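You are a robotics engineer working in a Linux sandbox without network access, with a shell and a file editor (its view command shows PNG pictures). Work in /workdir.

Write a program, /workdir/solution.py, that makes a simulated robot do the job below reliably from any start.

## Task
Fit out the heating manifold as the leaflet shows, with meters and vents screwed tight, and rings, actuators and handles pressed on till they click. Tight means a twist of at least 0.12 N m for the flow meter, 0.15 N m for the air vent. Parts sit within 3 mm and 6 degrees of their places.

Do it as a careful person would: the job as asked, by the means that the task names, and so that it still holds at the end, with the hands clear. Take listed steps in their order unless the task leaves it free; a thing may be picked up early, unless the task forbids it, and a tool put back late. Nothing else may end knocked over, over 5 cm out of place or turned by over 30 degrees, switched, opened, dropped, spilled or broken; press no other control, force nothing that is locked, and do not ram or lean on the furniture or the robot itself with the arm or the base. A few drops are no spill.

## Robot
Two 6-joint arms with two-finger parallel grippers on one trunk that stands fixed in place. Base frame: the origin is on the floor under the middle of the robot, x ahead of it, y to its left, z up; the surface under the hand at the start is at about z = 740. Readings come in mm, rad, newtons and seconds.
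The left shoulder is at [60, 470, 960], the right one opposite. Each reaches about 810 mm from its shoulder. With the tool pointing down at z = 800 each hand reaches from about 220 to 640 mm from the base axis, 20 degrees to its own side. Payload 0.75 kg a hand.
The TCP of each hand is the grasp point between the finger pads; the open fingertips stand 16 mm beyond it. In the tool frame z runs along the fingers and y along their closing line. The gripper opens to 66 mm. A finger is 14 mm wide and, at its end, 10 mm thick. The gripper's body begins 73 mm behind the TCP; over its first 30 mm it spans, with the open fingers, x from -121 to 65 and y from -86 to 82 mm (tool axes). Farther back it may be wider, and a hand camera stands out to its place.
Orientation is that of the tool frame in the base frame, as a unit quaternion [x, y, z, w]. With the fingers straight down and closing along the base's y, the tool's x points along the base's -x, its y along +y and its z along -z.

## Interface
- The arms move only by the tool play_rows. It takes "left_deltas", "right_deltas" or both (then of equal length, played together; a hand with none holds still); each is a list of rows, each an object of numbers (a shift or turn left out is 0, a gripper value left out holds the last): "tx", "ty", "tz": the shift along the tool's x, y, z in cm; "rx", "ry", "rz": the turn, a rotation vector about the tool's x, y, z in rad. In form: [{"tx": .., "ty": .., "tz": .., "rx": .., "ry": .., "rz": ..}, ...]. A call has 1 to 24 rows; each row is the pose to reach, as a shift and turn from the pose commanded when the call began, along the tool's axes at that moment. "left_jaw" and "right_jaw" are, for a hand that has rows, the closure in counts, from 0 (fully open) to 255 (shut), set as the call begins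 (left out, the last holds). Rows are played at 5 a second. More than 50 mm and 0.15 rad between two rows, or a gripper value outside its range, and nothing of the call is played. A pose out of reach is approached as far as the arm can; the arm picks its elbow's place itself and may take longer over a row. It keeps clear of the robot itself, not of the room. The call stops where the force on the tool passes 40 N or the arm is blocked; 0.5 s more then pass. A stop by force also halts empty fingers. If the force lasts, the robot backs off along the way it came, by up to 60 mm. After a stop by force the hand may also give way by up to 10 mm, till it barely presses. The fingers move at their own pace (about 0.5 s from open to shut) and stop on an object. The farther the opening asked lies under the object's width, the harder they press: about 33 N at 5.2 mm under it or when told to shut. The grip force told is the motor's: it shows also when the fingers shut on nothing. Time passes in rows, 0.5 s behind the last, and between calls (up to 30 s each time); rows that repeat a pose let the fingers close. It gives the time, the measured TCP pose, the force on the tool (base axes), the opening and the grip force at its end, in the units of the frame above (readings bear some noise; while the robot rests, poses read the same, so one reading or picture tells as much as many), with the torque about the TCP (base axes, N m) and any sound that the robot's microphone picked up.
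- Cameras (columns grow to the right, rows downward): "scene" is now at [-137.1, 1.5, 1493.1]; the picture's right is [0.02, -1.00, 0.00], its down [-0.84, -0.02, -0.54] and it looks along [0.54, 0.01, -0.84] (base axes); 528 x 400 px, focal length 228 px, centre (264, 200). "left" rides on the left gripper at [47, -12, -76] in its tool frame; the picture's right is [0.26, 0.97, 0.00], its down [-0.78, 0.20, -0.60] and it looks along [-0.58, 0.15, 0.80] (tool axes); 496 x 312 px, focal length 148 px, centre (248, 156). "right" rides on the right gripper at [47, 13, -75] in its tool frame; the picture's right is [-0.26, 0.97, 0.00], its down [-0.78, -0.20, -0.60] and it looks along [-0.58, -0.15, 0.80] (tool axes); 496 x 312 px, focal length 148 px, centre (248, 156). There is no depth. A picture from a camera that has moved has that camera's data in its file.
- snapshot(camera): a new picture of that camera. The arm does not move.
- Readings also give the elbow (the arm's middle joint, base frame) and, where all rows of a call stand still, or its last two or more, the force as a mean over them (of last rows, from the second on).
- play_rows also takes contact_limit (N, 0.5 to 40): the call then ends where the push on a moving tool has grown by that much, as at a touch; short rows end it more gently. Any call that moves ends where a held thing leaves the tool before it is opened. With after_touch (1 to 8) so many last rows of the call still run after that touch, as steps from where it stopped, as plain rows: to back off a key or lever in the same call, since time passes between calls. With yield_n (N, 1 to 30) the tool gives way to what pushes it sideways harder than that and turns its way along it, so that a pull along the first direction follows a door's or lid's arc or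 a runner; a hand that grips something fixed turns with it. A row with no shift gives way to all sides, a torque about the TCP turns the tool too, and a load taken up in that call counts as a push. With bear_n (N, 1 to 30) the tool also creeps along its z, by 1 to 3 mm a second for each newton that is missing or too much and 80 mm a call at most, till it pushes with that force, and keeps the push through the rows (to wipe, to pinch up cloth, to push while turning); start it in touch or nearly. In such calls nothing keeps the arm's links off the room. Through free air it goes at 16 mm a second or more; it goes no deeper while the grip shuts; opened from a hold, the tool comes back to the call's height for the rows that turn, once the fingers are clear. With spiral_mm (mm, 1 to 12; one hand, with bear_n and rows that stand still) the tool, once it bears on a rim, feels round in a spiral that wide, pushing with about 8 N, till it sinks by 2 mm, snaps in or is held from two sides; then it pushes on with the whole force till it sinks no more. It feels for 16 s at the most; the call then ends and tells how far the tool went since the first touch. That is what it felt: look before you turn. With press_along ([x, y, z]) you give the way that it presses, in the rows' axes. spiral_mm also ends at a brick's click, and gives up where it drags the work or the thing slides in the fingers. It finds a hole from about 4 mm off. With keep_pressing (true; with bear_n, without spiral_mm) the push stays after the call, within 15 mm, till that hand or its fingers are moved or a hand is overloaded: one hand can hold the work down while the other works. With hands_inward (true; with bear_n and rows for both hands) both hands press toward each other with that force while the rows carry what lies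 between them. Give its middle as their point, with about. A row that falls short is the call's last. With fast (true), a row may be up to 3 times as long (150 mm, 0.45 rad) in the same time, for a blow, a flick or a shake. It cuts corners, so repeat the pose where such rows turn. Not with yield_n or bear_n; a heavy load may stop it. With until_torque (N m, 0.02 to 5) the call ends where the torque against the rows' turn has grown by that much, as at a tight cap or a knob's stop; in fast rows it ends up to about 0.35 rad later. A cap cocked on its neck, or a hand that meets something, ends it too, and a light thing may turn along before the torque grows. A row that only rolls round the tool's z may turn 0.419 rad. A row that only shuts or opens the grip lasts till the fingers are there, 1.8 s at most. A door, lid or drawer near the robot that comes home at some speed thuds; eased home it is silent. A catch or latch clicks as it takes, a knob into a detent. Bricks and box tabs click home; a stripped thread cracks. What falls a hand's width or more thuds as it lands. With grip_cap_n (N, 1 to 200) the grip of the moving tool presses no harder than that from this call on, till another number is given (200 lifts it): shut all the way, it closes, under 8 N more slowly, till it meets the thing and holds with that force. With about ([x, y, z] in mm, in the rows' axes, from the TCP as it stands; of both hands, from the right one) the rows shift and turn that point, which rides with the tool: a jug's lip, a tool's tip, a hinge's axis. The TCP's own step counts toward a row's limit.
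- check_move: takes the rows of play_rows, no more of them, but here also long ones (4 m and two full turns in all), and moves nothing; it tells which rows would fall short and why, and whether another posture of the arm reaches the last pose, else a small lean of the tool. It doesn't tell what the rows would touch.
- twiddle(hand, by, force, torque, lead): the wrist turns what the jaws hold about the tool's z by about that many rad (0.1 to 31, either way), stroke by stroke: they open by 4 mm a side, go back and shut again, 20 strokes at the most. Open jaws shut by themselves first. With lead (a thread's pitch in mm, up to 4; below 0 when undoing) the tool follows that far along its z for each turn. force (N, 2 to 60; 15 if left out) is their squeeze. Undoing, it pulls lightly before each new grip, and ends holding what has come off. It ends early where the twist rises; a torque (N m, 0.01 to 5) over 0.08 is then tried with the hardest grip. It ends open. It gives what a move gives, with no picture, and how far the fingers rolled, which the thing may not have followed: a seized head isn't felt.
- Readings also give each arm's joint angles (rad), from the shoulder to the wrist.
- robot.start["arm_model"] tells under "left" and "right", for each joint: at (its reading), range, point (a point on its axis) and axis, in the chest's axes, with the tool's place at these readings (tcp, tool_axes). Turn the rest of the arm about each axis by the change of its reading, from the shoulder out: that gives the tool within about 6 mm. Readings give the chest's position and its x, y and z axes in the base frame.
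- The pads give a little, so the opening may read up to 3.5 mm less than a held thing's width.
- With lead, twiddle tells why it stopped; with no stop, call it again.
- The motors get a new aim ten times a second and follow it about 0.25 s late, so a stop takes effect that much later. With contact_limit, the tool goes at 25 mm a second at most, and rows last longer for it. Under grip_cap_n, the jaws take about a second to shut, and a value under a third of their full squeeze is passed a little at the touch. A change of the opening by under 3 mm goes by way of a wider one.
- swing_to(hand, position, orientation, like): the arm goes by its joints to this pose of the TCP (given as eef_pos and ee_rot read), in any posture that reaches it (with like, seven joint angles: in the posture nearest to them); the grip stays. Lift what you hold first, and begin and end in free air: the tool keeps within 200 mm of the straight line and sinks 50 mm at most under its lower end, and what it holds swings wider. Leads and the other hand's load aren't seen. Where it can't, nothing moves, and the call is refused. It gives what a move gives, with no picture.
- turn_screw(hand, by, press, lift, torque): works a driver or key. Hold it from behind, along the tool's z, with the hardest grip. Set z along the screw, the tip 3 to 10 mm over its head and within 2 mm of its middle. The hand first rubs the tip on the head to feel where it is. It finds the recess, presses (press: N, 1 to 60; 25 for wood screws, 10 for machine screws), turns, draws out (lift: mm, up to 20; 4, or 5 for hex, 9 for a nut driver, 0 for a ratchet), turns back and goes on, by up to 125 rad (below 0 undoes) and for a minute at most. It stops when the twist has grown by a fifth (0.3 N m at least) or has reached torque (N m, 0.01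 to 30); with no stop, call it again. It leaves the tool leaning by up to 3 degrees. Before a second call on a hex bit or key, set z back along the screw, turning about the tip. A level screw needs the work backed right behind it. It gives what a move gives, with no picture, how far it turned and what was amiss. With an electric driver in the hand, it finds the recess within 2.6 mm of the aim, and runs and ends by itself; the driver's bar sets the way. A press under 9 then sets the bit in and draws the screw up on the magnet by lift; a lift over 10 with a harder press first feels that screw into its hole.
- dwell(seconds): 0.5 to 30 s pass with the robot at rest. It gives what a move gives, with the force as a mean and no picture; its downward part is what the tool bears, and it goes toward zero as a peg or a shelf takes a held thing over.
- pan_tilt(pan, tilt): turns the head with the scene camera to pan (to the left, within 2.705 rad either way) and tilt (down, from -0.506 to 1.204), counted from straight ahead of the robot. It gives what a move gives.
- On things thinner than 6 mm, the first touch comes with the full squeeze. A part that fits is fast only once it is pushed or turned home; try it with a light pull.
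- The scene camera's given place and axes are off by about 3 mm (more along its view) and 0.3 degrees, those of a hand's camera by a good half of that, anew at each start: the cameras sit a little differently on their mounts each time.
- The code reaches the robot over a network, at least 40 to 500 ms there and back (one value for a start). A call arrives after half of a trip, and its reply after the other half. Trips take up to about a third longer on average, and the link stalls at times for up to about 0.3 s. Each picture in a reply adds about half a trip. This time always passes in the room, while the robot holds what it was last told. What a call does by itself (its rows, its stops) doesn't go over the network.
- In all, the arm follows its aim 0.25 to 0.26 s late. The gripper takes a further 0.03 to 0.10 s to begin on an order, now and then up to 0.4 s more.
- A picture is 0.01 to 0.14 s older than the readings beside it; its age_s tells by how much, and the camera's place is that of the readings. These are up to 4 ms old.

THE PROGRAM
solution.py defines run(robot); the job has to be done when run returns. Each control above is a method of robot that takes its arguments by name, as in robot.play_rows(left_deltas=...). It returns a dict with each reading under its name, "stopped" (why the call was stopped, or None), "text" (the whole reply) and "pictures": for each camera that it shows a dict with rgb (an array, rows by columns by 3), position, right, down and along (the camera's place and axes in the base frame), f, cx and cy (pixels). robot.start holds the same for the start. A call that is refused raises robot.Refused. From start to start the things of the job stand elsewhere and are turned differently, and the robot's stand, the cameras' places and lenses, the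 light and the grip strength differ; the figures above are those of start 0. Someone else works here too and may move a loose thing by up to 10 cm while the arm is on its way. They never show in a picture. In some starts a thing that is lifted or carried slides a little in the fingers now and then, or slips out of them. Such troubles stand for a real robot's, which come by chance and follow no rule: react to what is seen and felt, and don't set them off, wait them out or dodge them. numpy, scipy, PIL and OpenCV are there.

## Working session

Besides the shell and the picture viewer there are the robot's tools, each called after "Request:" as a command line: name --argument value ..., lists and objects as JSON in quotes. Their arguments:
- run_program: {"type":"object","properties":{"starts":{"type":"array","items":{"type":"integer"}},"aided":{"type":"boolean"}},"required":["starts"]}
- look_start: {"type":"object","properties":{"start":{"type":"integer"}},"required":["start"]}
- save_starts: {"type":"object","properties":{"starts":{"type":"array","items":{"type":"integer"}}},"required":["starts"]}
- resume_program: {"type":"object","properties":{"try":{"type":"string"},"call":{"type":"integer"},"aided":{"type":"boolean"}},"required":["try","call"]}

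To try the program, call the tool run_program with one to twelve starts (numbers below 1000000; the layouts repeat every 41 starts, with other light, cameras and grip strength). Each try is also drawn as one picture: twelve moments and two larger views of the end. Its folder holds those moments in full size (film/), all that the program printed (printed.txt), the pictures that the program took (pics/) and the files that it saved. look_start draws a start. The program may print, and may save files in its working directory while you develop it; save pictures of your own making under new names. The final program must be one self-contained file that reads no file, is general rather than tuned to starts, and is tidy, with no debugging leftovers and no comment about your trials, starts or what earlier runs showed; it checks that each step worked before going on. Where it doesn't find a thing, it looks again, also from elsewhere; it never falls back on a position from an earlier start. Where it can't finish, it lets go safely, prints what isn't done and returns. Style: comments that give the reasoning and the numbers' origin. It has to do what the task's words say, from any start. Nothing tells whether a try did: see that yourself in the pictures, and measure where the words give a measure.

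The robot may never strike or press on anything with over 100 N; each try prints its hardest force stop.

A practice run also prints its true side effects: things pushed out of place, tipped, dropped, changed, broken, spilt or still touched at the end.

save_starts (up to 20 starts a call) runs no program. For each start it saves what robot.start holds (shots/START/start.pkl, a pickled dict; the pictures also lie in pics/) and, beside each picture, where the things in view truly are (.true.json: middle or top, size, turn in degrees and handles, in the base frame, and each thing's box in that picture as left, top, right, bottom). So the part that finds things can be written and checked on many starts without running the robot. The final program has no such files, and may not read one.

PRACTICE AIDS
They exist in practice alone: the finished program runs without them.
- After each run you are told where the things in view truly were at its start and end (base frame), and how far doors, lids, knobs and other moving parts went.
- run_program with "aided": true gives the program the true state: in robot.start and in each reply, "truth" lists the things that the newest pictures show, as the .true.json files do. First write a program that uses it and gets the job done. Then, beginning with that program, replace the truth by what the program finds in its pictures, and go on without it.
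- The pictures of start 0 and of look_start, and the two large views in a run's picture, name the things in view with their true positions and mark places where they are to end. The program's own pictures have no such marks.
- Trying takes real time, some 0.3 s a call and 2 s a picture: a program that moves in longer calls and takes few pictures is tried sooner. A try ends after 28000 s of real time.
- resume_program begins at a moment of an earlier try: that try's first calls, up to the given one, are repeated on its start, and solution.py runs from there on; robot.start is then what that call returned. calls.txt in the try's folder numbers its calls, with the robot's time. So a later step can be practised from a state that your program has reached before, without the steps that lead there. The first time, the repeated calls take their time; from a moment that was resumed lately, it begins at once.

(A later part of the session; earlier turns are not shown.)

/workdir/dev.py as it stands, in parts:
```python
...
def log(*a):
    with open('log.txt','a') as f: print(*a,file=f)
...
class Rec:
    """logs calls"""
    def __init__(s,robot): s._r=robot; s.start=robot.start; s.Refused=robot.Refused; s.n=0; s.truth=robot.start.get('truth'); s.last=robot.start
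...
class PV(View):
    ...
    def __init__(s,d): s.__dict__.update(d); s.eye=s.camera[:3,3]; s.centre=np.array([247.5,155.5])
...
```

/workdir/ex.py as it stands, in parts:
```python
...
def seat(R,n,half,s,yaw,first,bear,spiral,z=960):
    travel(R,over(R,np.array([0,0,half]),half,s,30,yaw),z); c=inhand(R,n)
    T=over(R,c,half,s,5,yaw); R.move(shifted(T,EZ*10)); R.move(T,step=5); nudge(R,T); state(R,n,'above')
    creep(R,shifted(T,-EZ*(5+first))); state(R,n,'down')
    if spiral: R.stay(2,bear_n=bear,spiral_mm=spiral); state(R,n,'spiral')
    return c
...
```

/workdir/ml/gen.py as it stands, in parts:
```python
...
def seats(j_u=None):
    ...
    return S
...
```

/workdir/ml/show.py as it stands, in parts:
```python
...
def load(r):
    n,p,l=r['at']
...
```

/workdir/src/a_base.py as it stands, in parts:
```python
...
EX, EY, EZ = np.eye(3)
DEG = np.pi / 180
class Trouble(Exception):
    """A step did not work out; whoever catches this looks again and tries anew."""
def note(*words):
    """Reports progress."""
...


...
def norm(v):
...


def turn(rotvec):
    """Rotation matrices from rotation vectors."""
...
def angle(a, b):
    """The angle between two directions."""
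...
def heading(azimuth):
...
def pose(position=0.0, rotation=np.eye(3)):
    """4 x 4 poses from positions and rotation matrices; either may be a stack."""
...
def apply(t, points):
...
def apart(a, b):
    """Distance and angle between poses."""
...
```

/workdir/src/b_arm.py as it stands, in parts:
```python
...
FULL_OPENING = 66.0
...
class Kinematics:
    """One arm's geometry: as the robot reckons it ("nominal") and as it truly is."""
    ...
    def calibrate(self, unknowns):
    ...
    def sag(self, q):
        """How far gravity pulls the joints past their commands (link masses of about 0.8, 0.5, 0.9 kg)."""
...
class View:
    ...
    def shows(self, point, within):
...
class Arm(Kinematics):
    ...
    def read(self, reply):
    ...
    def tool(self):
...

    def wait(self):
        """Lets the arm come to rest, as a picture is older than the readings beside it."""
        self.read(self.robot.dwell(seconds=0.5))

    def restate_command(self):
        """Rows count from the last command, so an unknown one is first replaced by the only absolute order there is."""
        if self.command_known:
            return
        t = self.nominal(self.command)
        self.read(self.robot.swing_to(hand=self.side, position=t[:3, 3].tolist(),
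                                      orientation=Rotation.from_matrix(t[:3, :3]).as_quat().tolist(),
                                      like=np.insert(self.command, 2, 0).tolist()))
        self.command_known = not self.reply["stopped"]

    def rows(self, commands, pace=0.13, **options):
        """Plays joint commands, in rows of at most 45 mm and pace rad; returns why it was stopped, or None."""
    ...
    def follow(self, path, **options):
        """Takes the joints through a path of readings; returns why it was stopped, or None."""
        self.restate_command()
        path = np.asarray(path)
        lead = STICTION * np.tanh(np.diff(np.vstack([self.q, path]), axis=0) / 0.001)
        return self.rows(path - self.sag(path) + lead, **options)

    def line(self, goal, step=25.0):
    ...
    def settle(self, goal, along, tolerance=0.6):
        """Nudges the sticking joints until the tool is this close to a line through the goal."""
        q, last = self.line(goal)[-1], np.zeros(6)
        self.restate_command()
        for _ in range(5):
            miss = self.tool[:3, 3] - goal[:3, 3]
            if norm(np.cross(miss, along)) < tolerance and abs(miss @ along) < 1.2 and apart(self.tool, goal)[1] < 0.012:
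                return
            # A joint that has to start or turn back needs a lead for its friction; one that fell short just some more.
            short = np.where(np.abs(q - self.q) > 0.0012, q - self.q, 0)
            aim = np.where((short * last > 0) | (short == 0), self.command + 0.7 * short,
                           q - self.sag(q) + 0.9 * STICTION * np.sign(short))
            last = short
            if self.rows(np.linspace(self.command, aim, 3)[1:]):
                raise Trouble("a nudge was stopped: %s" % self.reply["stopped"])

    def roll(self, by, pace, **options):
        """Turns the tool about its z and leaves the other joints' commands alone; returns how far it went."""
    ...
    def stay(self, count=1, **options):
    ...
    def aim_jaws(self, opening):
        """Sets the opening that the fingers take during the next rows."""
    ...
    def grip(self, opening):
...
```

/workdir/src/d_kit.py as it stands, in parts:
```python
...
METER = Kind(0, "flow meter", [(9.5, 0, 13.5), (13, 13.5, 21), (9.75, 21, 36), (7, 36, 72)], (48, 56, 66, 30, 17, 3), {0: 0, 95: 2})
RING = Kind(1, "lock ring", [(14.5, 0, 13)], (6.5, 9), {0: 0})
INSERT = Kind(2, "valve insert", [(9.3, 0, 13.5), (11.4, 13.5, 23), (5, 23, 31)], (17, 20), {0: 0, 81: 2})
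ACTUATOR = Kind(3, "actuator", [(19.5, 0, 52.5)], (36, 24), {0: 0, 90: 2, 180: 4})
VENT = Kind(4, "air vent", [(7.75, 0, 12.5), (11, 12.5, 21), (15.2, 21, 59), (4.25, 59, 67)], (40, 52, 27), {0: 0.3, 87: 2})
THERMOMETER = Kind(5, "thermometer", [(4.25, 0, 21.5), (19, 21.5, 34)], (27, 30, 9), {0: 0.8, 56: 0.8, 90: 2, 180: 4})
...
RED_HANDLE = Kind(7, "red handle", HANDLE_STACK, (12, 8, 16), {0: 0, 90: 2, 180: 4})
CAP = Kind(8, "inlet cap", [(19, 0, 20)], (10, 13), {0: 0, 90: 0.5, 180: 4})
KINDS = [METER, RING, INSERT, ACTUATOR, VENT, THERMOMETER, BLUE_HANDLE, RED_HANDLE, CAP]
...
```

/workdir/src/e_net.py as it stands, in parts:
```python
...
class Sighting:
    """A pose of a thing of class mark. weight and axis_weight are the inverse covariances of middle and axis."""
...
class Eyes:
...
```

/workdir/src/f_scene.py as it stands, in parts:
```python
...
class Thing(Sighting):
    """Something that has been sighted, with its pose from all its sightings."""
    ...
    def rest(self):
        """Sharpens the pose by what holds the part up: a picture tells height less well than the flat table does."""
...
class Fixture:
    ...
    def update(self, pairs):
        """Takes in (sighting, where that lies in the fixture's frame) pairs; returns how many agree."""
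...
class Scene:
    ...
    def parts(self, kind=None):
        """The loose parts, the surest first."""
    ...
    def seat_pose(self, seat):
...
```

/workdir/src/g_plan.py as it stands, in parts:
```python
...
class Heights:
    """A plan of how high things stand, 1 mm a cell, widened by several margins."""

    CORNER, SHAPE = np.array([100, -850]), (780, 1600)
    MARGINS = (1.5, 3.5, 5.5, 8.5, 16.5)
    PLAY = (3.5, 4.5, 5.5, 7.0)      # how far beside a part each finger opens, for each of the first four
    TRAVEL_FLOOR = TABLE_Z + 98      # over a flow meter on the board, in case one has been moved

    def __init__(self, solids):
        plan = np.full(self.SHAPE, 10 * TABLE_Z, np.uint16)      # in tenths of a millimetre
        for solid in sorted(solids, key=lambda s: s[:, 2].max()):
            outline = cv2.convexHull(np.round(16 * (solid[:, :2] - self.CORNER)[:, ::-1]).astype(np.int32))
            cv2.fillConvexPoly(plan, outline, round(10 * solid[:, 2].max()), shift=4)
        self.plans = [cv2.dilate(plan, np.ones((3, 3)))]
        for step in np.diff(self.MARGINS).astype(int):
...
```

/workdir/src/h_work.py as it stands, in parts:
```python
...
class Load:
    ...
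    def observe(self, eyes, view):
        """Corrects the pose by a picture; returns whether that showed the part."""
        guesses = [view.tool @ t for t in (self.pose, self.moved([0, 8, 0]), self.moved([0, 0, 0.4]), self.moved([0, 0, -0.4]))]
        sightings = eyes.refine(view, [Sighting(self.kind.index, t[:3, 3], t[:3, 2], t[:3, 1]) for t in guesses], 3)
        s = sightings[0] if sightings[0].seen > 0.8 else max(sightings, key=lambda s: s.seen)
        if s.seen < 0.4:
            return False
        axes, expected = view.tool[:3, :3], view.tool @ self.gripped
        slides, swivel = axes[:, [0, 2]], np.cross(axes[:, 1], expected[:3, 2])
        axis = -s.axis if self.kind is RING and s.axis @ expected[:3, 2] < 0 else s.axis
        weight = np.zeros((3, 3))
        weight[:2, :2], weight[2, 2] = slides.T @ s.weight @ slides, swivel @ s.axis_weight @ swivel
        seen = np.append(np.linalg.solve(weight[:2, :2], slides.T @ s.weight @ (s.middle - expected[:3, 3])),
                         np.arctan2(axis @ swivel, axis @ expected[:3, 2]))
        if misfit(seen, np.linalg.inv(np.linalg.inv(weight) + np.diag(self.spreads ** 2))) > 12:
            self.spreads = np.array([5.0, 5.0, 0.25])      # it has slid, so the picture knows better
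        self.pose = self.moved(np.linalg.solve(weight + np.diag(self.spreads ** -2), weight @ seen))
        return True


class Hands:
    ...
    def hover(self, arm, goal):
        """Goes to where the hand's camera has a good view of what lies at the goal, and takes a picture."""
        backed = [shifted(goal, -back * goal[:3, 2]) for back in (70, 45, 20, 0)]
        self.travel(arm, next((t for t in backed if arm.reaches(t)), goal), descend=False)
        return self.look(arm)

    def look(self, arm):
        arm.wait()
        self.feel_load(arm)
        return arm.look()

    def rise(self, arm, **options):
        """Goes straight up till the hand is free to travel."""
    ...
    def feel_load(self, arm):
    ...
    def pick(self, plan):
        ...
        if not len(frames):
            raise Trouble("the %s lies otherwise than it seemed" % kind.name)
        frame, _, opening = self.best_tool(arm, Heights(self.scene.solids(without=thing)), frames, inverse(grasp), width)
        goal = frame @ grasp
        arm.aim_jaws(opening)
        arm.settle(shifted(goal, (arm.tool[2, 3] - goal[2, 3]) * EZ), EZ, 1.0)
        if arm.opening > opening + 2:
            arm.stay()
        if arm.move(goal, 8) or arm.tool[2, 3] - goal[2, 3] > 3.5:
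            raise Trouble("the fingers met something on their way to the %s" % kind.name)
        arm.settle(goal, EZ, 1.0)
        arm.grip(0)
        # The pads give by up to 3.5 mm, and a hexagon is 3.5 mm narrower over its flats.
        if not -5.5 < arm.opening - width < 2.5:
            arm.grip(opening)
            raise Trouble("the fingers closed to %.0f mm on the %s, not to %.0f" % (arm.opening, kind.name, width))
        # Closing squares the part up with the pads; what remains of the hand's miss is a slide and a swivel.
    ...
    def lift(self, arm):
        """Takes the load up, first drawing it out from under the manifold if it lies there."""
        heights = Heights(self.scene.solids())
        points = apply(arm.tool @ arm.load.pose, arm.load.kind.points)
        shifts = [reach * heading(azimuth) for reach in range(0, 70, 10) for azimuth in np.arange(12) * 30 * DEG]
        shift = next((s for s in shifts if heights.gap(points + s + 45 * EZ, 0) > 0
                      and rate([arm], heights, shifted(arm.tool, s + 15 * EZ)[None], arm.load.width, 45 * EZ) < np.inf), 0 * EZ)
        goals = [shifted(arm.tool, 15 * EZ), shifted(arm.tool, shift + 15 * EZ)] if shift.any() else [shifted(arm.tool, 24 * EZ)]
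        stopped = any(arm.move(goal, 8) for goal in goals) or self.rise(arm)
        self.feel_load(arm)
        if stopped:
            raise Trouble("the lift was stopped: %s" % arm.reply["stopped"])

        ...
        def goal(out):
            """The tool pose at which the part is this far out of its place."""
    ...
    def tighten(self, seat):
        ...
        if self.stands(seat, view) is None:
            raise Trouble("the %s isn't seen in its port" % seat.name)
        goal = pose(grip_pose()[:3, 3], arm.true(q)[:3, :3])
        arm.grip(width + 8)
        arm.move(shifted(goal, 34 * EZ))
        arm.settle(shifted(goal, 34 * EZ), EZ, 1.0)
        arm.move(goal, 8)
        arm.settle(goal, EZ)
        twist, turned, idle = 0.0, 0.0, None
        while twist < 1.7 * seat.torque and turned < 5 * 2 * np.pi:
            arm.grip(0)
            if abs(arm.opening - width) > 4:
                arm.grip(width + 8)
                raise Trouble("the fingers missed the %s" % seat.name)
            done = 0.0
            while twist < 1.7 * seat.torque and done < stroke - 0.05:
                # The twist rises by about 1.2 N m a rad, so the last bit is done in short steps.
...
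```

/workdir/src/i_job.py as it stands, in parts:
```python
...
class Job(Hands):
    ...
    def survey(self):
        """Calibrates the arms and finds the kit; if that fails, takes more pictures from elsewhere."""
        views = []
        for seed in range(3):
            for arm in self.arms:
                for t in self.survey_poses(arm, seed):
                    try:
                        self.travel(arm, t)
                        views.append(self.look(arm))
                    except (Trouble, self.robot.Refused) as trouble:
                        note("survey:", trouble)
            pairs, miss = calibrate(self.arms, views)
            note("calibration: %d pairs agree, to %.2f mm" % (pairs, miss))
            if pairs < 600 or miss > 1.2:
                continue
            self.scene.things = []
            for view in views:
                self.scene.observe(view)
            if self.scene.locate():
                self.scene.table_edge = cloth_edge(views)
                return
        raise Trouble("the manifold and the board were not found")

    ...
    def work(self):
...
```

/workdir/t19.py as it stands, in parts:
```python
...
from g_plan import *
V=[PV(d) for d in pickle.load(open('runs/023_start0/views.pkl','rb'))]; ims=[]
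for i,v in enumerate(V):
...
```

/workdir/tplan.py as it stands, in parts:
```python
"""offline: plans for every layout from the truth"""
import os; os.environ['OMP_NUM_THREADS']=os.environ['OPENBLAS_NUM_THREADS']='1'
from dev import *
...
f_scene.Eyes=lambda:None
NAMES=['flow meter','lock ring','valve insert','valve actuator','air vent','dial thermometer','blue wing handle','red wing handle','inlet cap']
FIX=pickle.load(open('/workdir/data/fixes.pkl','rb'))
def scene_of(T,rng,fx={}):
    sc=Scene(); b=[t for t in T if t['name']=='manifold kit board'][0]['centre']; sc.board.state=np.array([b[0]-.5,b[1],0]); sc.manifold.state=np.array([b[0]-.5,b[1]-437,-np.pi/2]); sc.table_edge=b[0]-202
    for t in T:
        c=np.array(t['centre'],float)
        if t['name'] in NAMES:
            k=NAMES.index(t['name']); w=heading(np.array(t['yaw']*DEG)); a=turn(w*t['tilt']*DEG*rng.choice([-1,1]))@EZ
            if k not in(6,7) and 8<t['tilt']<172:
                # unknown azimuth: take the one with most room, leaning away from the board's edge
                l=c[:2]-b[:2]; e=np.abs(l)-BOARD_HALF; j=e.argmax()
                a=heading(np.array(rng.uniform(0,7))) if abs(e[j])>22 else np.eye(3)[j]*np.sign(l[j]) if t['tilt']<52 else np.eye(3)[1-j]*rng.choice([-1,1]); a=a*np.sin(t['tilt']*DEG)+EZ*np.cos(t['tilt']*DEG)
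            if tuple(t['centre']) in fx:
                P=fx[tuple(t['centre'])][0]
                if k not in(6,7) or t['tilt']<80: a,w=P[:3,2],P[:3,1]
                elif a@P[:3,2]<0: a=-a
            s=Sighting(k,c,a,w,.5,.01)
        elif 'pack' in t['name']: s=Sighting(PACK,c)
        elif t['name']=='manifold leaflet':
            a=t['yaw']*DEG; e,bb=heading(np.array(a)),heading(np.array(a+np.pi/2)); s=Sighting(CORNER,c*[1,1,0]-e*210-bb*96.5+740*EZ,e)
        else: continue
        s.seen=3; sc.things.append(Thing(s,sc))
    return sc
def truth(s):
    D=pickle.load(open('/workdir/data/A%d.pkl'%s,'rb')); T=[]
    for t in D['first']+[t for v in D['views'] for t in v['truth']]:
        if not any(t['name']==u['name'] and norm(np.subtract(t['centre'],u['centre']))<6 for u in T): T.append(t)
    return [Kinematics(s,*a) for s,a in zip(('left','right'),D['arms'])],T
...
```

```bash
cd /workdir; cat > devrun.py <<'E'
"""practice wrapper: logs, records pictures with the truth, checkpoints"""
import os; os.environ['OMP_NUM_THREADS']=os.environ['OPENBLAS_NUM_THREADS']='1'
from dev import *
import a_base,b_arm,c_calib,d_kit,e_net,f_scene,g_plan,h_work,i_job,traceback,copy
from i_job import *
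cv2.setNumThreads(1)
NAMES=['flow meter','lock ring','valve insert','valve actuator','air vent','dial thermometer','blue wing handle','red wing handle','inlet cap']
class S: robot=None; job=None; pics=0; board=None; known=[]; off=np.zeros(3)
def dnote(*w): log('[%d p%d t%.0f c%.0f]'%(S.robot.n,S.pics,S.robot.last['clock'],time.process_time()),*w)
for m in (a_base,b_arm,c_calib,d_kit,e_net,f_scene,g_plan,h_work,i_job): m.note=dnote
_look=Arm.look
def look(a):
    v=_look(a); v.truth=S.robot.truth; sc=S.job.scene; S.pics+=1; v.number=S.pics
    with open('views.pkl','ab') as f: pickle.dump(dict(png=cv2.imencode('.png',v.rgb)[1],f=v.f,q=v.q,side=a.side,opening=a.opening,truth=v.truth,call=S.robot.n,tag='near' if sc.located else 'survey',
        held=a.load and (a.load.kind.index,a.load.gripped,a.load.pose),filled=[s.filled+s.done for s in sc.seats],manifold=copy.copy(sc.manifold.state),boardstate=copy.copy(sc.board.state),
        things=[(t.mark,t.pose,t.belief) for t in sc.things if t.kind]),f)
    return v
Arm.look=look
def truth_propose(eyes,v):
    out=[]; T=list(v.truth)
    if not S.job.scene.located:
        B=pose([S.board[0]-.5,S.board[1],740]); M=B@pose([0,-437,0],turn(-np.pi/2*EZ))
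        out+=[Sighting(m,apply(F,[p])[0]) for F,ms in((B,BOARD_MARKS),(M,MANIFOLD_MARKS)) for m,p in ms]
    for t in T:
        c=np.array(t['centre'],float)
        if t['name'] in NAMES:
            k=NAMES.index(t['name']); w=heading(np.array(t['yaw']*DEG)); a=t['tilt']*DEG
            if t['tilt']<8 or t['tilt']>172: out.append(Sighting(k,c,EZ*np.sign(np.cos(a)),w))
            elif k in(6,7): out+=[Sighting(k,c,R@EZ,R@w) for R in [turn(heading(np.array(t['yaw']*DEG+np.pi/2*j))*a) for j in range(4)]]
            else: out+=[Sighting(k,c,heading(z)*np.sin(a)+EZ*np.cos(a)) for z in np.arange(6)*np.pi/3]
        elif 'pack' in t['name']: out.append(Sighting(PACK,c))
    if S.leaflet:
        t=S.leaflet; a=t['yaw']*DEG; e,b=heading(np.array(a)),heading(np.array(a+np.pi/2)); out.append(Sighting(CORNER,np.array(t['centre'])*[1,1,0]-e*210-b*96.5+740*EZ,e))
    return [s for s in out if v.shows(s.middle,450)]
def checkpoint(job):
    sc=job.scene; os.makedirs('ck',exist_ok=True)
    st=dict(arms=[(a.shoulder,a.mount,a.unknowns,a.command,a.command_known,a.jaw,a in job.parked) for a in job.arms],seats=[(s.filled,s.done) for s in sc.seats],fix=[(f.state,f.weight) for f in(sc.manifold,sc.board)],edge=sc.table_edge,
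            things=[{k:v for k,v in t.__dict__.items() if k not in('scene','kind')} for t in sc.things],board=S.board,leaflet=S.leaflet)
    pickle.dump(st,open('ck/%d.pkl'%S.robot.n,'wb'))
def restore(job,path):
    st=pickle.load(open(path,'rb')); sc=job.scene; S.board,S.leaflet=st['board'],st['leaflet']
    for a,(sh,m,u,c,k,j,p) in zip(job.arms,st['arms']):
        a.shoulder,a.mount=sh,m; a.calibrate(u); a.read(S.robot.start); a.command,a.command_known,a.jaw=c,k,j
        if p: job.parked.add(a)
    for s,(f,d) in zip(sc.seats,st['seats']): s.filled,s.done=f,d
    for f,(s,w) in zip((sc.manifold,sc.board),st['fix']): f.state,f.weight=s,w
    sc.table_edge=st['edge']
    for d in st['things']: t=Thing.__new__(Thing); t.__dict__.update(d); t.scene=sc; t.kind=KINDS[t.mark] if t.mark<PORT else None; sc.things.append(t)
def truth_of(kind,p):
    c=[t for t in S.robot.truth or [] if t['name']==NAMES[kind.index]]
    return min(c,key=lambda t:norm(t['centre']-p)) if c else None
def tell(tag,arm):
    if not arm.load: return
    p=(arm.tool@arm.load.pose); t=truth_of(arm.load.kind,p[:3,3]); ch=arm.load.pose[:3,3]-arm.load.gripped[:3,3]
    dnote('  ',tag,'w %.1f'%arm.opening,'slid',ch[[0,2]].round(1),'%.1f'%(apart(arm.load.pose,arm.load.gripped)[1]/DEG),*(('true-est',(t['centre']-p[:3,3]).round(1),'tilt',t['tilt'],'%.0f'%(angle(p[:3,2],EZ)/DEG)) if t else ()))
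class DevJob(Job):
    def advance(s,seat,n):
        checkpoint(s)
        if S.robot.n>S.limit or s.scene.seats.index(seat)>=S.seats: raise SystemExit
        super().advance(seat,n)
        if seat.done:
            p=s.scene.seat_pose(seat)[:3,3]; t=truth_of(seat.kind,p); dnote('DONE',seat.name,*(((t['centre']-p).round(1),t['tilt']) if t else ()))
    def survey(s):
        if S.resume: return restore(s,S.resume)
        super().survey(); sc=s.scene; pickle.dump([(a.shoulder,a.mount,a.unknowns) for a in s.arms],open('cal.pkl','wb'))
        dnote('board',sc.board.state,'manifold',sc.manifold.state,'edge',sc.table_edge,'parts',[len(sc.parts(k)) for k in KINDS],'weak',[(t.mark,t.middle.round().tolist(),round(t.belief,1)) for t in sc.things if t.belief<2],'corner',[(t.middle.round().tolist(),t.axis.round(2).tolist()) for t in sc.things if t.mark==CORNER])
    def aim(s,arm,view):
        super().aim(arm,view); tell('aim marks %d %s'%(s.scene.manifold_marks_seen,s.scene.manifold.state*[1,1,57.3]),arm)
    def let_go(s,arm,o): tell('release',arm); super().let_go(arm,o)
def go(robot,resume=None,limit=4000,seats=99,cheat=False):
    t0=time.time(); robot=S.robot=Rec(robot); S.resume,S.limit,S.seats=resume,limit,seats; T=robot.truth or []
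    S.board=next((t['centre'] for t in T if t['name']=='manifold kit board'),None); S.leaflet=next((t for t in T if t['name']=='manifold leaflet'),None)
    if resume: robot.start['pictures']=None; init=Arm.__init__
    if cheat: Eyes.propose=truth_propose
    try:
        if resume:
            def arm_init(a,r,side): a.robot,a.side,a.jaw,a.load,a.clicked=r,side,0,None,False; Kinematics.__init__(a,side,[0,0,0],np.eye(4))
            Arm.__init__=arm_init
        job=S.job=DevJob(robot)
        if not resume:
            if T: robot.pan_tilt(pan=2.5,tilt=0.0); robot.snapshot(camera='scene')
            robot.pan_tilt(pan=-.35,tilt=.8)
            if cheat and (S.board is None or S.leaflet is None):
                for t in json_truth(): S.board=t['centre'] if t['name']=='manifold kit board' else S.board; S.leaflet=t if t['name']=='manifold leaflet' else S.leaflet
        job.work()
    except SystemExit: pass
    except Exception: log(traceback.format_exc())
    dnote('END real %.0f s; not done:'%(time.time()-t0),[s.name for s in S.job.scene.seats if not s.done][:2])
def json_truth():
    s=int(os.getcwd().split('start')[-1]); s=100+(s-100)%41; D=pickle.load(open('/workdir/data/A%d.pkl'%s,'rb')); return D['first']+[t for v in D['views'] for t in v['truth']]
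E
cp ml/f1.pkl ml/F.pkl; cat > solution.py <<'E'
import sys; sys.path.insert(0,'/workdir')
from devrun import go
def run(robot): go(robot,seats=4,limit=420,cheat=True)
E
python -c "
import devrun"
```

```text
(no output)
```

Request:
run_program --starts '[104]' --aided true

```text
start 104: the program ran to its end; ended at 829 s after 410 calls; force stops 0; side effects: none; picture: runs/024_start104/film.png
truly, at the start (base frame, mm): valve insert middle [295.0, 19.0, 755.0], turned 74.0 degrees; dial thermometer middle [401.0, 283.0, 757.0], turned -43.0 degrees; inlet cap middle [391.0, -52.0, 764.0], turned 86.0 degrees; dial thermometer middle [432.0, 64.0, 771.0], turned -157.0 degrees; inlet cap middle [308.0, -117.0, 750.0], turned -123.0 degrees; flow meter middle [505.0, 57.0, 790.0], turned 84.0 degrees; lock ring middle [324.0, 289.0, 746.0], turned 81.0 degrees; valve actuator middle [567.0, 228.0, 780.0], turned -3.0 degrees; flow meter middle [310.0, 116.0, 776.0], turned -112.0 degrees; lock ring middle [499.0, 285.0, 746.0], turned -58.0 degrees; valve actuator middle [638.0, 271.0, 766.0], turned 155.0 degrees; flow meter middle [486.0, -86.0, 776.0], turned 131.0 degrees; lock ring middle [627.0, 187.0, 746.0], turned -57.0 degrees; valve actuator middle [374.0, 77.0, 780.0], turned -95.0 degrees; air vent middle [555.0, 284.0, 773.0], turned 117.0 degrees; red wing handle middle [309.0, 200.0, 750.0], turned 95.0 degrees
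truly, at the end (base frame, mm): valve insert middle [295.0, 19.0, 755.0], turned 74.0 degrees; valve insert middle [567.0, 132.0, 769.0], turned -54.0 degrees; dial thermometer middle [401.0, 283.0, 757.0], turned -43.0 degrees; inlet cap middle [391.0, -52.0, 764.0], turned 86.0 degrees; dial thermometer middle [432.0, 64.0, 771.0], turned -157.0 degrees; inlet cap middle [308.0, -117.0, 750.0], turned -123.0 degrees; flow meter middle [499.0, -297.0, 876.0], turned 13.0 degrees; lock ring middle [496.0, -397.0, 868.0], turned 29.0 degrees; valve actuator middle [567.0, 228.0, 780.0], turned -3.0 degrees; flow meter middle [497.0, -347.0, 876.0], turned -128.0 degrees; lock ring middle [499.0, 285.0, 746.0], turned -58.0 degrees; valve actuator middle [638.0, 271.0, 766.0], turned 155.0 degrees; flow meter middle [496.0, -397.0, 876.0], turned 127.0 degrees; lock ring middle [627.0, 187.0, 746.0], turned -57.0 degrees; valve actuator middle [374.0, 77.0, 780.0], turned -95.0 degrees; air vent middle [555.0, 284.0, 773.0], turned 117.0 degrees
truly, parts that move: brown site box right inner wall turns from 90 (shut) to 0 (open) degrees: 0 at the start, 0 to 0 on the way, 0 at the end; brown site box right wall top turns from 90 (shut) to 0 (open) degrees: 0 at the start, 0 to 0 on the way, 0 at the end; brown site box right outer wall turns from 90 (shut) to 0 (open) degrees: 0 at the start, 0 to 0 on the way, 0 at the end; brown site box right back ear turns from 90 (shut) to 0 (open) degrees: 0 at the start, 0 to 0 on the way, 0 at the end; brown site box front wall turns from 90 (shut) to 0 (open) degrees: 0 at the start, 0 to 0 on the way, 0 at the end; brown site box right lid wing turns from 90 (shut) to 0 (open) degrees: 0 at the start, 0 to 0 on the way, 0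 at the end; brown site box back wall turns from 90 (shut) to 0 (open) degrees: -0 at the start, -0 to -0 on the way, -0 at the end; brown site box right front ear turns from 90 (shut) to 0 (open) degrees: -0 at the start, -0 to -0 on the way, -0 at the end
```

```bash
cd /workdir; cat runs/024*/log.txt | cut -c1-400
```

```text
[106 p32 t188 c13] calibration: 3313 pairs agree, to 0.38 mm
[106 p32 t188 c18] board [455.34  95.61   0.  ] manifold [ 456.22 -341.51    4.71] edge 257.5 parts [3, 3, 3, 3, 2, 2, 1, 1, 2] weak [] corner [([668.0, 134.0, 739.0], [-0.15, -0.99, -0.02])]
[106 p32 t188 c19] flow meter on the red bar at 50: right arm takes the flow meter at [490. -86. 776.]
[123 p35 t233 c20]    aim marks 6 [ 456.11 -341.39  270.01] w 13.9 slid [-0.3  0.3] 1.3 true-est [-4.5 -0.3  0.3] tilt 0 1
[126 p36 t237 c20]    aim marks 6 [ 456.06 -341.34  270.  ] w 13.9 slid [-1.5  3.1] 8.2 true-est [-6.2 -1.   2.8] tilt 1 7
[131 p36 t247 c20]    release w 13.9 slid [-1.5  3.1] 8.2 true-est [-7.  -1.5  3.8] tilt 6 2
[145 p37 t270 c20] twist 0.29 0.09 None
[146 p37 t275 c20] twist 2.7 0.08 None
[150 p37 t287 c20] twist 5.38 0.06 None
[154 p37 t300 c20] twist 8.07 0.05 None
[158 p37 t314 c20] twist 10.74 0.08 None
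[162 p37 t326 c20] twist 13.43 0.04 None
[166 p37 t339 c20] twist 16.12 0.05 None
[170 p37 t352 c20] twist 18.8 0.08 None
[174 p37 t360 c20] twist 19.1 -0.22 stopped in row 4 (right hand): the torque grew by the amount asked; the commanded pose is now the measured one
[176 p37 t362 c20] twist 19.18 0.22 None
[177 p37 t363 c20] twist 19.28 0.21 None
[178 p37 t364 c20] twist 19.38 0.28 None
[179 p37 t365 c20] twist 19.48 0.27 None
[180 p37 t366 c20] twist 19.58 0.3 None
[182 p37 t370 c20] DONE flow meter on the red bar at 50 [-7.4 -3.5  0. ] 0
[182 p37 t370 c20] flow meter on the red bar at 0: right arm takes the flow meter at [313. 116. 776.]
[202 p40 t404 c21]    aim marks 3 [ 455.1  -343.27  269.36] w 13.7 slid [-0.9  0. ] 0.6 true-est [-4.5  1.4 -0.6] tilt 0 1
[205 p41 t408 c21]    aim marks 3 [ 454.76 -343.53  269.09] w 13.7 slid [-0.8  0.1] 1.0 true-est [-4.3  0.9 -0.4] tilt 1 0
[212 p41 t420 c21]    release w 13.7 slid [-0.8  0.1] 1.0 true-est [-5.4  0.5  0.6] tilt 0 1
[228 p42 t444 c21] twist 0.3 0.08 None
[229 p42 t450 c21] twist 2.7 0.06 None
[233 p42 t462 c21] twist 5.39 0.06 None
[237 p42 t475 c21] twist 8.08 0.07 None
[241 p42 t488 c21] twist 10.76 0.08 None
[245 p42 t500 c21] twist 13.44 0.05 None
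[249 p42 t513 c21] twist 16.13 0.1 None
[253 p42 t526 c21] twist 18.81 0.16 None
[257 p42 t533 c21] twist 18.9 0.17 None
[258 p42 t534 c21] twist 19.0 0.17 None
[259 p42 t535 c21] twist 19.1 0.17 None
[260 p42 t536 c21] twist 19.19 0.19 None
[261 p42 t537 c21] twist 19.29 0.25 None
[262 p42 t538 c21] twist 19.39 0.27 None
[263 p42 t539 c21] twist 19.49 0.22 None
[264 p42 t540 c21] twist 19.6 0.17 None
[265 p42 t542 c21] twist 19.69 0.23 None
[266 p42 t543 c21] twist 19.79 0.31 None
[268 p42 t546 c21] DONE flow meter on the red bar at 0 [-5.8 -2.9  0. ] 0
[268 p42 t546 c22] flow meter on the red bar at -50: right arm takes the flow meter at [508.  58. 790.]
[278 p44 t562 c22] the fingers met something on their way to the flow meter
[282 p45 t566 c22] flow meter on the red bar at -50: right arm takes the flow meter at [510.  58. 790.]
[298 p48 t592 c23]    aim marks 8 [ 453.75 -344.64  268.61] w 13.2 slid [0.6 0.8] 0.6 true-est [-4.7 -0.3  0.3] tilt 0 1
[301 p49 t596 c23]    aim marks 8 [ 453.71 -344.81  268.52] w 13.2 slid [0.6 0.8] 0.6 true-est [-4.5 -0.2  0.9] tilt 1 0
[308 p49 t606 c23]    release w 13.2 slid [0.6 0.8] 0.6 true-est [-5.1 -1.   0.5] tilt 1 0
[325 p50 t636 c23] twist 0.3 0.06 None
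[326 p50 t642 c23] twist 2.69 0.09 None
[330 p50 t653 c23] twist 5.38 0.06 None
[334 p50 t666 c23] twist 8.06 0.06 None
[338 p50 t679 c23] twist 10.74 0.02 None
[342 p50 t692 c23] twist 13.42 0.06 None
[346 p50 t704 c23] twist 16.11 0.09 None
[350 p50 t718 c23] twist 18.7 -0.14 stopped in row 23 (right hand): the torque grew by the amount asked; the commanded pose is now the measured one
[352 p50 t720 c23] twist 18.79 0.21 None
[356 p50 t726 c23] twist 18.87 0.23 None
[357 p50 t727 c23] twist 18.96 0.27 None
[359 p50 t730 c23] DONE flow meter on the red bar at -50 [-4.6 -1.1  0. ] 0
[359 p50 t730 c25] lock ring on the red bar at 50: left arm takes the lock ring at [327. 289. 746.]
[378 p53 t769 c26]    release w 28.5 slid [ 0.6 -0.9] 1.2 true-est [-3.5  0.3 -0.7] tilt 1 0
[380 p53 t773 c27] lock ring on the red bar at 50: right arm takes the lock ring at [368.  10. 760.]
[399 p56 t811 c28]    aim marks 6 [ 453.65 -344.46  268.43] w 28.1 slid [ 0.3 -0.7] 0.5 true-est [-4.2  0.7 -0.9] tilt 0 0
[402 p57 t815 c28]    aim marks 4 [ 453.67 -344.56  268.4 ] w 28.1 slid [ 0.2 -0.8] 0.1 true-est [-4.7  1.4 -0.8] tilt 0 1
[408 p57 t825 c28]    release w 28.1 slid [ 0.2 -0.8] 0.1 true-est [-4.3  0.7 -0.9] tilt 0 0
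[410 p57 t828 c28] DONE lock ring on the red bar at 50 [-4.2 -1.1  0. ] 0
[410 p57 t828 c28] END real 505 s; not done: ['lock ring on the red bar at 0', 'lock ring on the red bar at -50']
```

```bash
cd /workdir; sed -n '269,312p' runs/024*/calls.log | cut -c1-330 | sed 's/left_deltas/L/;s/right_deltas/R/'; tail -1 ml/f1.log
```

```text
269 550.4 play_rows {'R': 18, 'right_jaw': 0} 66.0 66.2 [325.5, 499.4, 1061.8] [474.6, 23.1, 874.4] [0.0, -0.2, -0.4] [0.5, 1.6, 0.9] 
270 551.8 dwell {'seconds': 0.5} 66.0 66.2 [325.5, 499.4, 1061.8] [474.8, 23.0, 872.7] [-0.2, -0.5, -0.2] [0.1, -0.1, 0.4] 
271 None snapshot {'camera': 'right'}
272 554.5 play_rows {'R': 5, 'right_jaw': 0} 66.0 66.2 [325.5, 499.4, 1061.8] [499.2, 51.2, 846.8] [-0.2, 0.3, -0.6] [-3.0, -4.6, -0.5] 
273 555.9 dwell {'seconds': 0.5} 66.0 66.2 [325.5, 499.4, 1061.8] [498.6, 50.6, 844.5] [-1.0, 0.0, -1.0] [-3.4, -4.5, -0.1] 
274 None snapshot {'camera': 'right'}
275 557.9 play_rows {'R': 2, 'right_jaw': 147} 66.0 28.2 [325.5, 499.4, 1061.8] [499.8, 50.9, 844.7] [0.1, -0.7, -0.1] [-0.2, -0.1, -1.2] 
276 559.2 play_rows {'R': 2, 'right_jaw': 147} 66.0 28.2 [325.5, 499.4, 1061.8] [500.7, 51.7, 845.7] [0.6, -0.8, -0.4] [2.7, 4.3, -1.2] 
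277 560.4 play_rows {'R': 2, 'right_jaw': 147} 66.0 28.2 [325.5, 499.4, 1061.8] [501.9, 51.2, 845.6] [0.3, 0.2, 0.2] [4.5, 4.9, 0.1] 
278 562.4 play_rows {'R': 5, 'right_jaw': 147} 66.0 28.2 [325.5, 499.4, 1061.8] [501.7, 50.2, 814.5] [0.2, 0.6, 0.4] [0.7, 0.5, 0.6] 
279 563.9 play_rows {'R': 3, 'right_jaw': 147} 66.0 28.2 [325.5, 499.4, 1061.8] [501.7, 50.1, 852.3] [-0.1, 0.0, -0.4] [-0.2, -1.0, -1.3] 
280 565.1 play_rows {'R': 1, 'right_jaw': 0} 66.0 66.0 [325.5, 499.4, 1061.8] [502.1, 50.7, 857.8] [-0.4, -0.7, 0.4] [-2.0, -1.3, -1.5] 
281 566.5 dwell {'seconds': 0.5} 66.0 66.0 [325.5, 499.4, 1061.8] [502.4, 51.0, 858.7] [-0.2, -0.2, -1.0] [-0.9, -1.5, -1.3] 
282 None snapshot {'camera': 'right'}
283 569.0 play_rows {'R': 3, 'right_jaw': 0} 66.0 66.0 [325.5, 499.4, 1061.8] [478.4, 24.1, 869.9] [0.6, -0.8, -0.1] [2.9, 4.4, -1.4] 
284 570.4 dwell {'seconds': 0.5} 66.0 66.0 [325.5, 499.4, 1061.8] [477.4, 22.8, 867.9] [0.2, 0.5, -0.3] [3.6, 4.6, -0.6] 
285 None snapshot {'camera': 'right'}
286 573.1 play_rows {'R': 5, 'right_jaw': 0} 66.0 66.0 [325.5, 499.4, 1061.8] [501.9, 50.4, 852.1] [-0.3, 0.3, -0.3] [0.7, 0.3, 1.0] 
287 574.5 dwell {'seconds': 0.5} 66.0 66.0 [325.5, 499.4, 1061.8] [501.7, 50.0, 850.1] [0.4, 0.5, 0.7] [-0.2, -0.5, 0.6] 
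288 None snapshot {'camera': 'right'}
289 576.4 play_rows {'R': 1, 'right_jaw': 147} 66.0 28.2 [325.5, 499.4, 1061.8] [501.7, 49.5, 848.5] [-0.3, -0.1, -0.2] [-0.5, -1.7, 0.0] 
290 578.5 play_rows {'R': 5, 'right_jaw': 147} 66.0 28.2 [325.5, 499.4, 1061.8] [501.2, 50.2, 813.1] [-1.2, -0.4, -0.1] [-0.7, 0.0, 1.2] 
291 579.8 play_rows {'R': 2, 'right_jaw': 147} 66.0 28.2 [325.5, 499.4, 1061.8] [501.4, 50.5, 813.0] [0.8, -0.3, 0.3] [0.1, 0.4, 0.6] 
292 581.1 play_rows {'R': 2, 'right_jaw': 147} 66.0 28.2 [325.5, 499.4, 1061.8] [501.6, 50.8, 811.6] [0.5, -0.4, -0.2] [1.2, 2.2, 0.9] 
293 582.4 play_rows {'R': 1, 'right_jaw': 255} 66.0 13.2 [325.5, 499.4, 1061.8] [501.8, 51.1, 809.7] [-0.7, -0.6, 0.1] [0.9, 0.0, 2.9] 
294 583.9 play_rows {'R': 3, 'right_jaw': 255} 66.0 13.2 [325.5, 499.4, 1061.8] [501.7, 50.9, 829.6] [-0.7, 0.3, 0.4] [1.2, 0.8, -2.1] 
295 585.9 play_rows {'R': 4, 'right_jaw': 255} 66.0 13.2 [325.5, 499.4, 1061.8] [501.8, 50.6, 896.7] [0.2, 0.6, 0.4] [1.7, 1.8, -1.7] 
296 590.6 play_rows {'R': 19, 'right_jaw': 255} 66.0 13.2 [325.5, 499.4, 1061.8] [494.5, -293.8, 930.0] [0.3, -0.1, 0.4] [0.2, 0.3, 1.2] 
297 592.0 dwell {'seconds': 0.5} 66.0 13.2 [325.5, 499.4, 1061.8] [494.2, -293.9, 928.8] [0.2, -0.3, -1.1] [0.1, 1.1, 0.6] 
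298 None snapshot {'camera': 'right'}
299 594.5 play_rows {'R': 4, 'right_jaw': 255} 66.0 13.2 [325.5, 499.4, 1061.8] [496.2, -296.9, 924.9] [-0.8, -0.6, 0.6] [0.8, 0.1, -0.3] 
300 595.9 dwell {'seconds': 0.5} 66.0 13.2 [325.5, 499.4, 1061.8] [495.7, -296.9, 924.2] [-0.8, -0.7, -0.4] [0.5, -0.6, -0.1] 
301 None snapshot {'camera': 'right'}
302 597.8 play_rows {'R': 2, 'right_jaw': 255} 66.0 13.2 [325.5, 499.4, 1061.8] [494.9, -296.9, 918.3] [-0.9, -0.1, 0.5] [0.3, 0.1, 0.4] 
303 599.1 play_rows {'R': 2, 'right_jaw': 255} 66.0 13.2 [325.5, 499.4, 1061.8] [493.8, -297.1, 918.2] [0.0, 0.6, -0.3] [0.6, -0.7, -3.1] 
304 600.4 play_rows {'R': 2, 'right_jaw': 255} 66.0 13.2 [325.5, 499.4, 1061.8] [494.7, -296.8, 919.8] [0.8, -0.2, -0.1] [0.2, -0.1, -2.1] 
305 601.7 play_rows {'R': 2, 'right_jaw': 255} 66.0 13.2 [325.5, 499.4, 1061.8] [495.9, -295.9, 921.7] [0.8, 0.7, -1.0] [-0.3, -0.2, -2.5] 
306 603.0 play_rows {'R': 2, 'right_jaw': 255} 66.0 13.2 [325.5, 499.4, 1061.8] [495.2, -296.5, 920.5] [0.4, 0.3, -0.4] [1.0, 0.6, 0.3] 
307 604.7 play_rows {'R': 4, 'right_jaw': 255} 66.0 13.2 [325.5, 499.4, 1061.8] [495.2, -296.2, 908.7] [0.3, -0.2, -0.3] [0.9, 0.3, 0.5] 
308 605.8 play_rows {'R': 1, 'right_jaw': 255} 66.0 13.2 [325.5, 499.4, 1061.8] [495.6, -295.9, 906.7] [0.4, 0.2, -0.1] [0.9, 0.5, 1.6] 
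309 607.1 play_rows {'R': 1, 'right_jaw': 147} 66.0 28.6 [325.5, 499.4, 1061.8] [495.2, -296.2, 905.8] [0.1, 0.4, 0.5] [0.5, 0.4, 1.9] 
310 608.7 play_rows {'R': 3, 'right_jaw': 147} 66.0 28.6 [325.5, 499.4, 1061.8] [494.5, -296.8, 946.8] [0.2, -0.1, 0.2] [-0.3, -0.8, -1.7] 
311 614.2 play_rows {'R': 23, 'right_jaw': 0} 66.0 65.3 [325.5, 499.4, 1061.8] [497.0, -305.9, 961.7] [-0.7, -0.2, -0.2] [-2.9, -1.4, -0.4] 
312 618.9 play_rows {'R': 19, 'right_jaw': 0} 66.0 65.3 [325.5, 499.4, 1061.8] [496.4, -297.8, 951.8] [-0.3, 0.1, 0.4] [0.5, -0.2, 1.2] 
17000 2790 fn 0.014 fp 0.025 |R 0.92 1.4% 2.5 1.0 |S 0.73 1.5% 2.8 1.7 |H 0.60 1.3% 2.5 1.1 |M 1.07 2.0%  VAL |R 0.95 1.5% 2.7 1.3 |S 0.79 2.0% 3.2 2.2 |H 0.68 1.6% 3.1 1.6 |M 1.01 2.7%
```

```bash
cd /workdir; python - <<'E'
p='src/b_arm.py'; s=open(p).read()
s=s.replace('''        return self.rows(path - self.sag(path) + lead, **options)
''','''        commands = path - self.sag(path) + lead
        # The arm creeps on for most of a second; the last command is held, so that readings and pictures show it at rest.
        return self.rows(np.vstack([commands, commands[-1], commands[-1]]), **options)
''')
a=s.index("    def wait(self):"); b=s.index("    def restate_command")
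s=s[:a]+s[b:]
s=s.replace("if self.rows(np.linspace(self.command, aim, 3)[1:]):","if self.rows([aim] * 3):")
open(p,'w').write(s)
p='src/h_work.py'; s=open(p).read()
s=s.replace('''    def look(self, arm):
        arm.wait()
        self.feel_load(arm)
        return arm.look()

''','').replace("self.look(arm)","arm.look()")
s=s.replace("arm.tool[2, 3] - goal[2, 3] > 3.5","arm.tool[2, 3] - goal[2, 3] > 4.5").replace("** 2))) > 12:","** 2))) > 20:")
a=s.index("        twist, turned, idle = 0.0"); 
s=s[:a]+'''        # The wrist's own friction shows in the torque; the readings while the part is loose tell how much.
        turned, loose, snug = 0.0, [0.06], []

        def tight():
            return bool(snug) and max(snug[-1] / 2.2, np.mean(snug[-3:]) / 1.4 * (len(snug) > 3)) > seat.torque

        while not tight() and turned < 5 * 2 * np.pi and len(snug) < 25:
            arm.grip(0)
            if abs(arm.opening - width) > 4:
                arm.grip(width + 8)
                raise Trouble("the fingers missed the %s" % seat.name)
            done = 0.0
            while not tight() and done < stroke - 0.05:
                # The thread has three turns; then the twist rises by about 1.2 N m a rad, so that bit goes in short steps.
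                if snug:
                    went = arm.roll(min(0.12, stroke - done), 0.13)
                else:
                    went = arm.roll(stroke - done, 0.3 if turned + stroke < 17 else 0.12, until_torque=seat.torque)
                done += max(went, 0.05)
                twist = arm.moment[2] - np.median(loose)
                if arm.reply["stopped"] or twist > 0.6 * seat.torque:
                    snug.append(max(twist, 0))
                elif len(snug) < 3 or max(twist, *snug[-2:]) < 0.6 * seat.torque:
                    loose, snug = loose + [arm.moment[2]], []
                else:
                    snug.append(twist)
                note("twist", round(turned + done, 2), round(arm.moment[2], 3), arm.reply["stopped"], arm.reply[arm.side + "_finger_force"], arm.robot.yaw(kind, arm))  # DEV
            turned += done
            self.let_go(arm, width + 8)
            if not tight():
                arm.roll((q[5] - arm.q[5]) * arm.sign, 0.4)
        self.rise(arm)
        if not tight():
            raise Trouble("the %s doesn't get tight" % seat.name)
        seat.done = True
'''
open(p,'w').write(s)
p='src/i_job.py'; s=open(p).read()
s=s.replace("self.look(arm)","arm.look()").replace("""                self.rise(arm)
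                arm.grip(FULL_OPENING)
""","""                self.rise(arm)
                arm.aim_jaws(FULL_OPENING)
                arm.stay(3)
""")
open(p,'w').write(s)
p='devrun.py'; s=open(p).read()
s=s.replace("def tell(","Rec.yaw=lambda r,kind,arm:(lambda t:t and (t['yaw'],t['centre'][2]))(truth_of(kind,arm.tool[:3,3]))\ndef tell(")
open(p,'w').write(s)
E
cp ml/f1.pkl ml/F.pkl; sed -i 's/seats=4,limit=420/limit=2200/' solution.py; cat solution.py
```

```text
import sys; sys.path.insert(0,'/workdir')
from devrun import go
def run(robot): go(robot,limit=2200,cheat=True)
```

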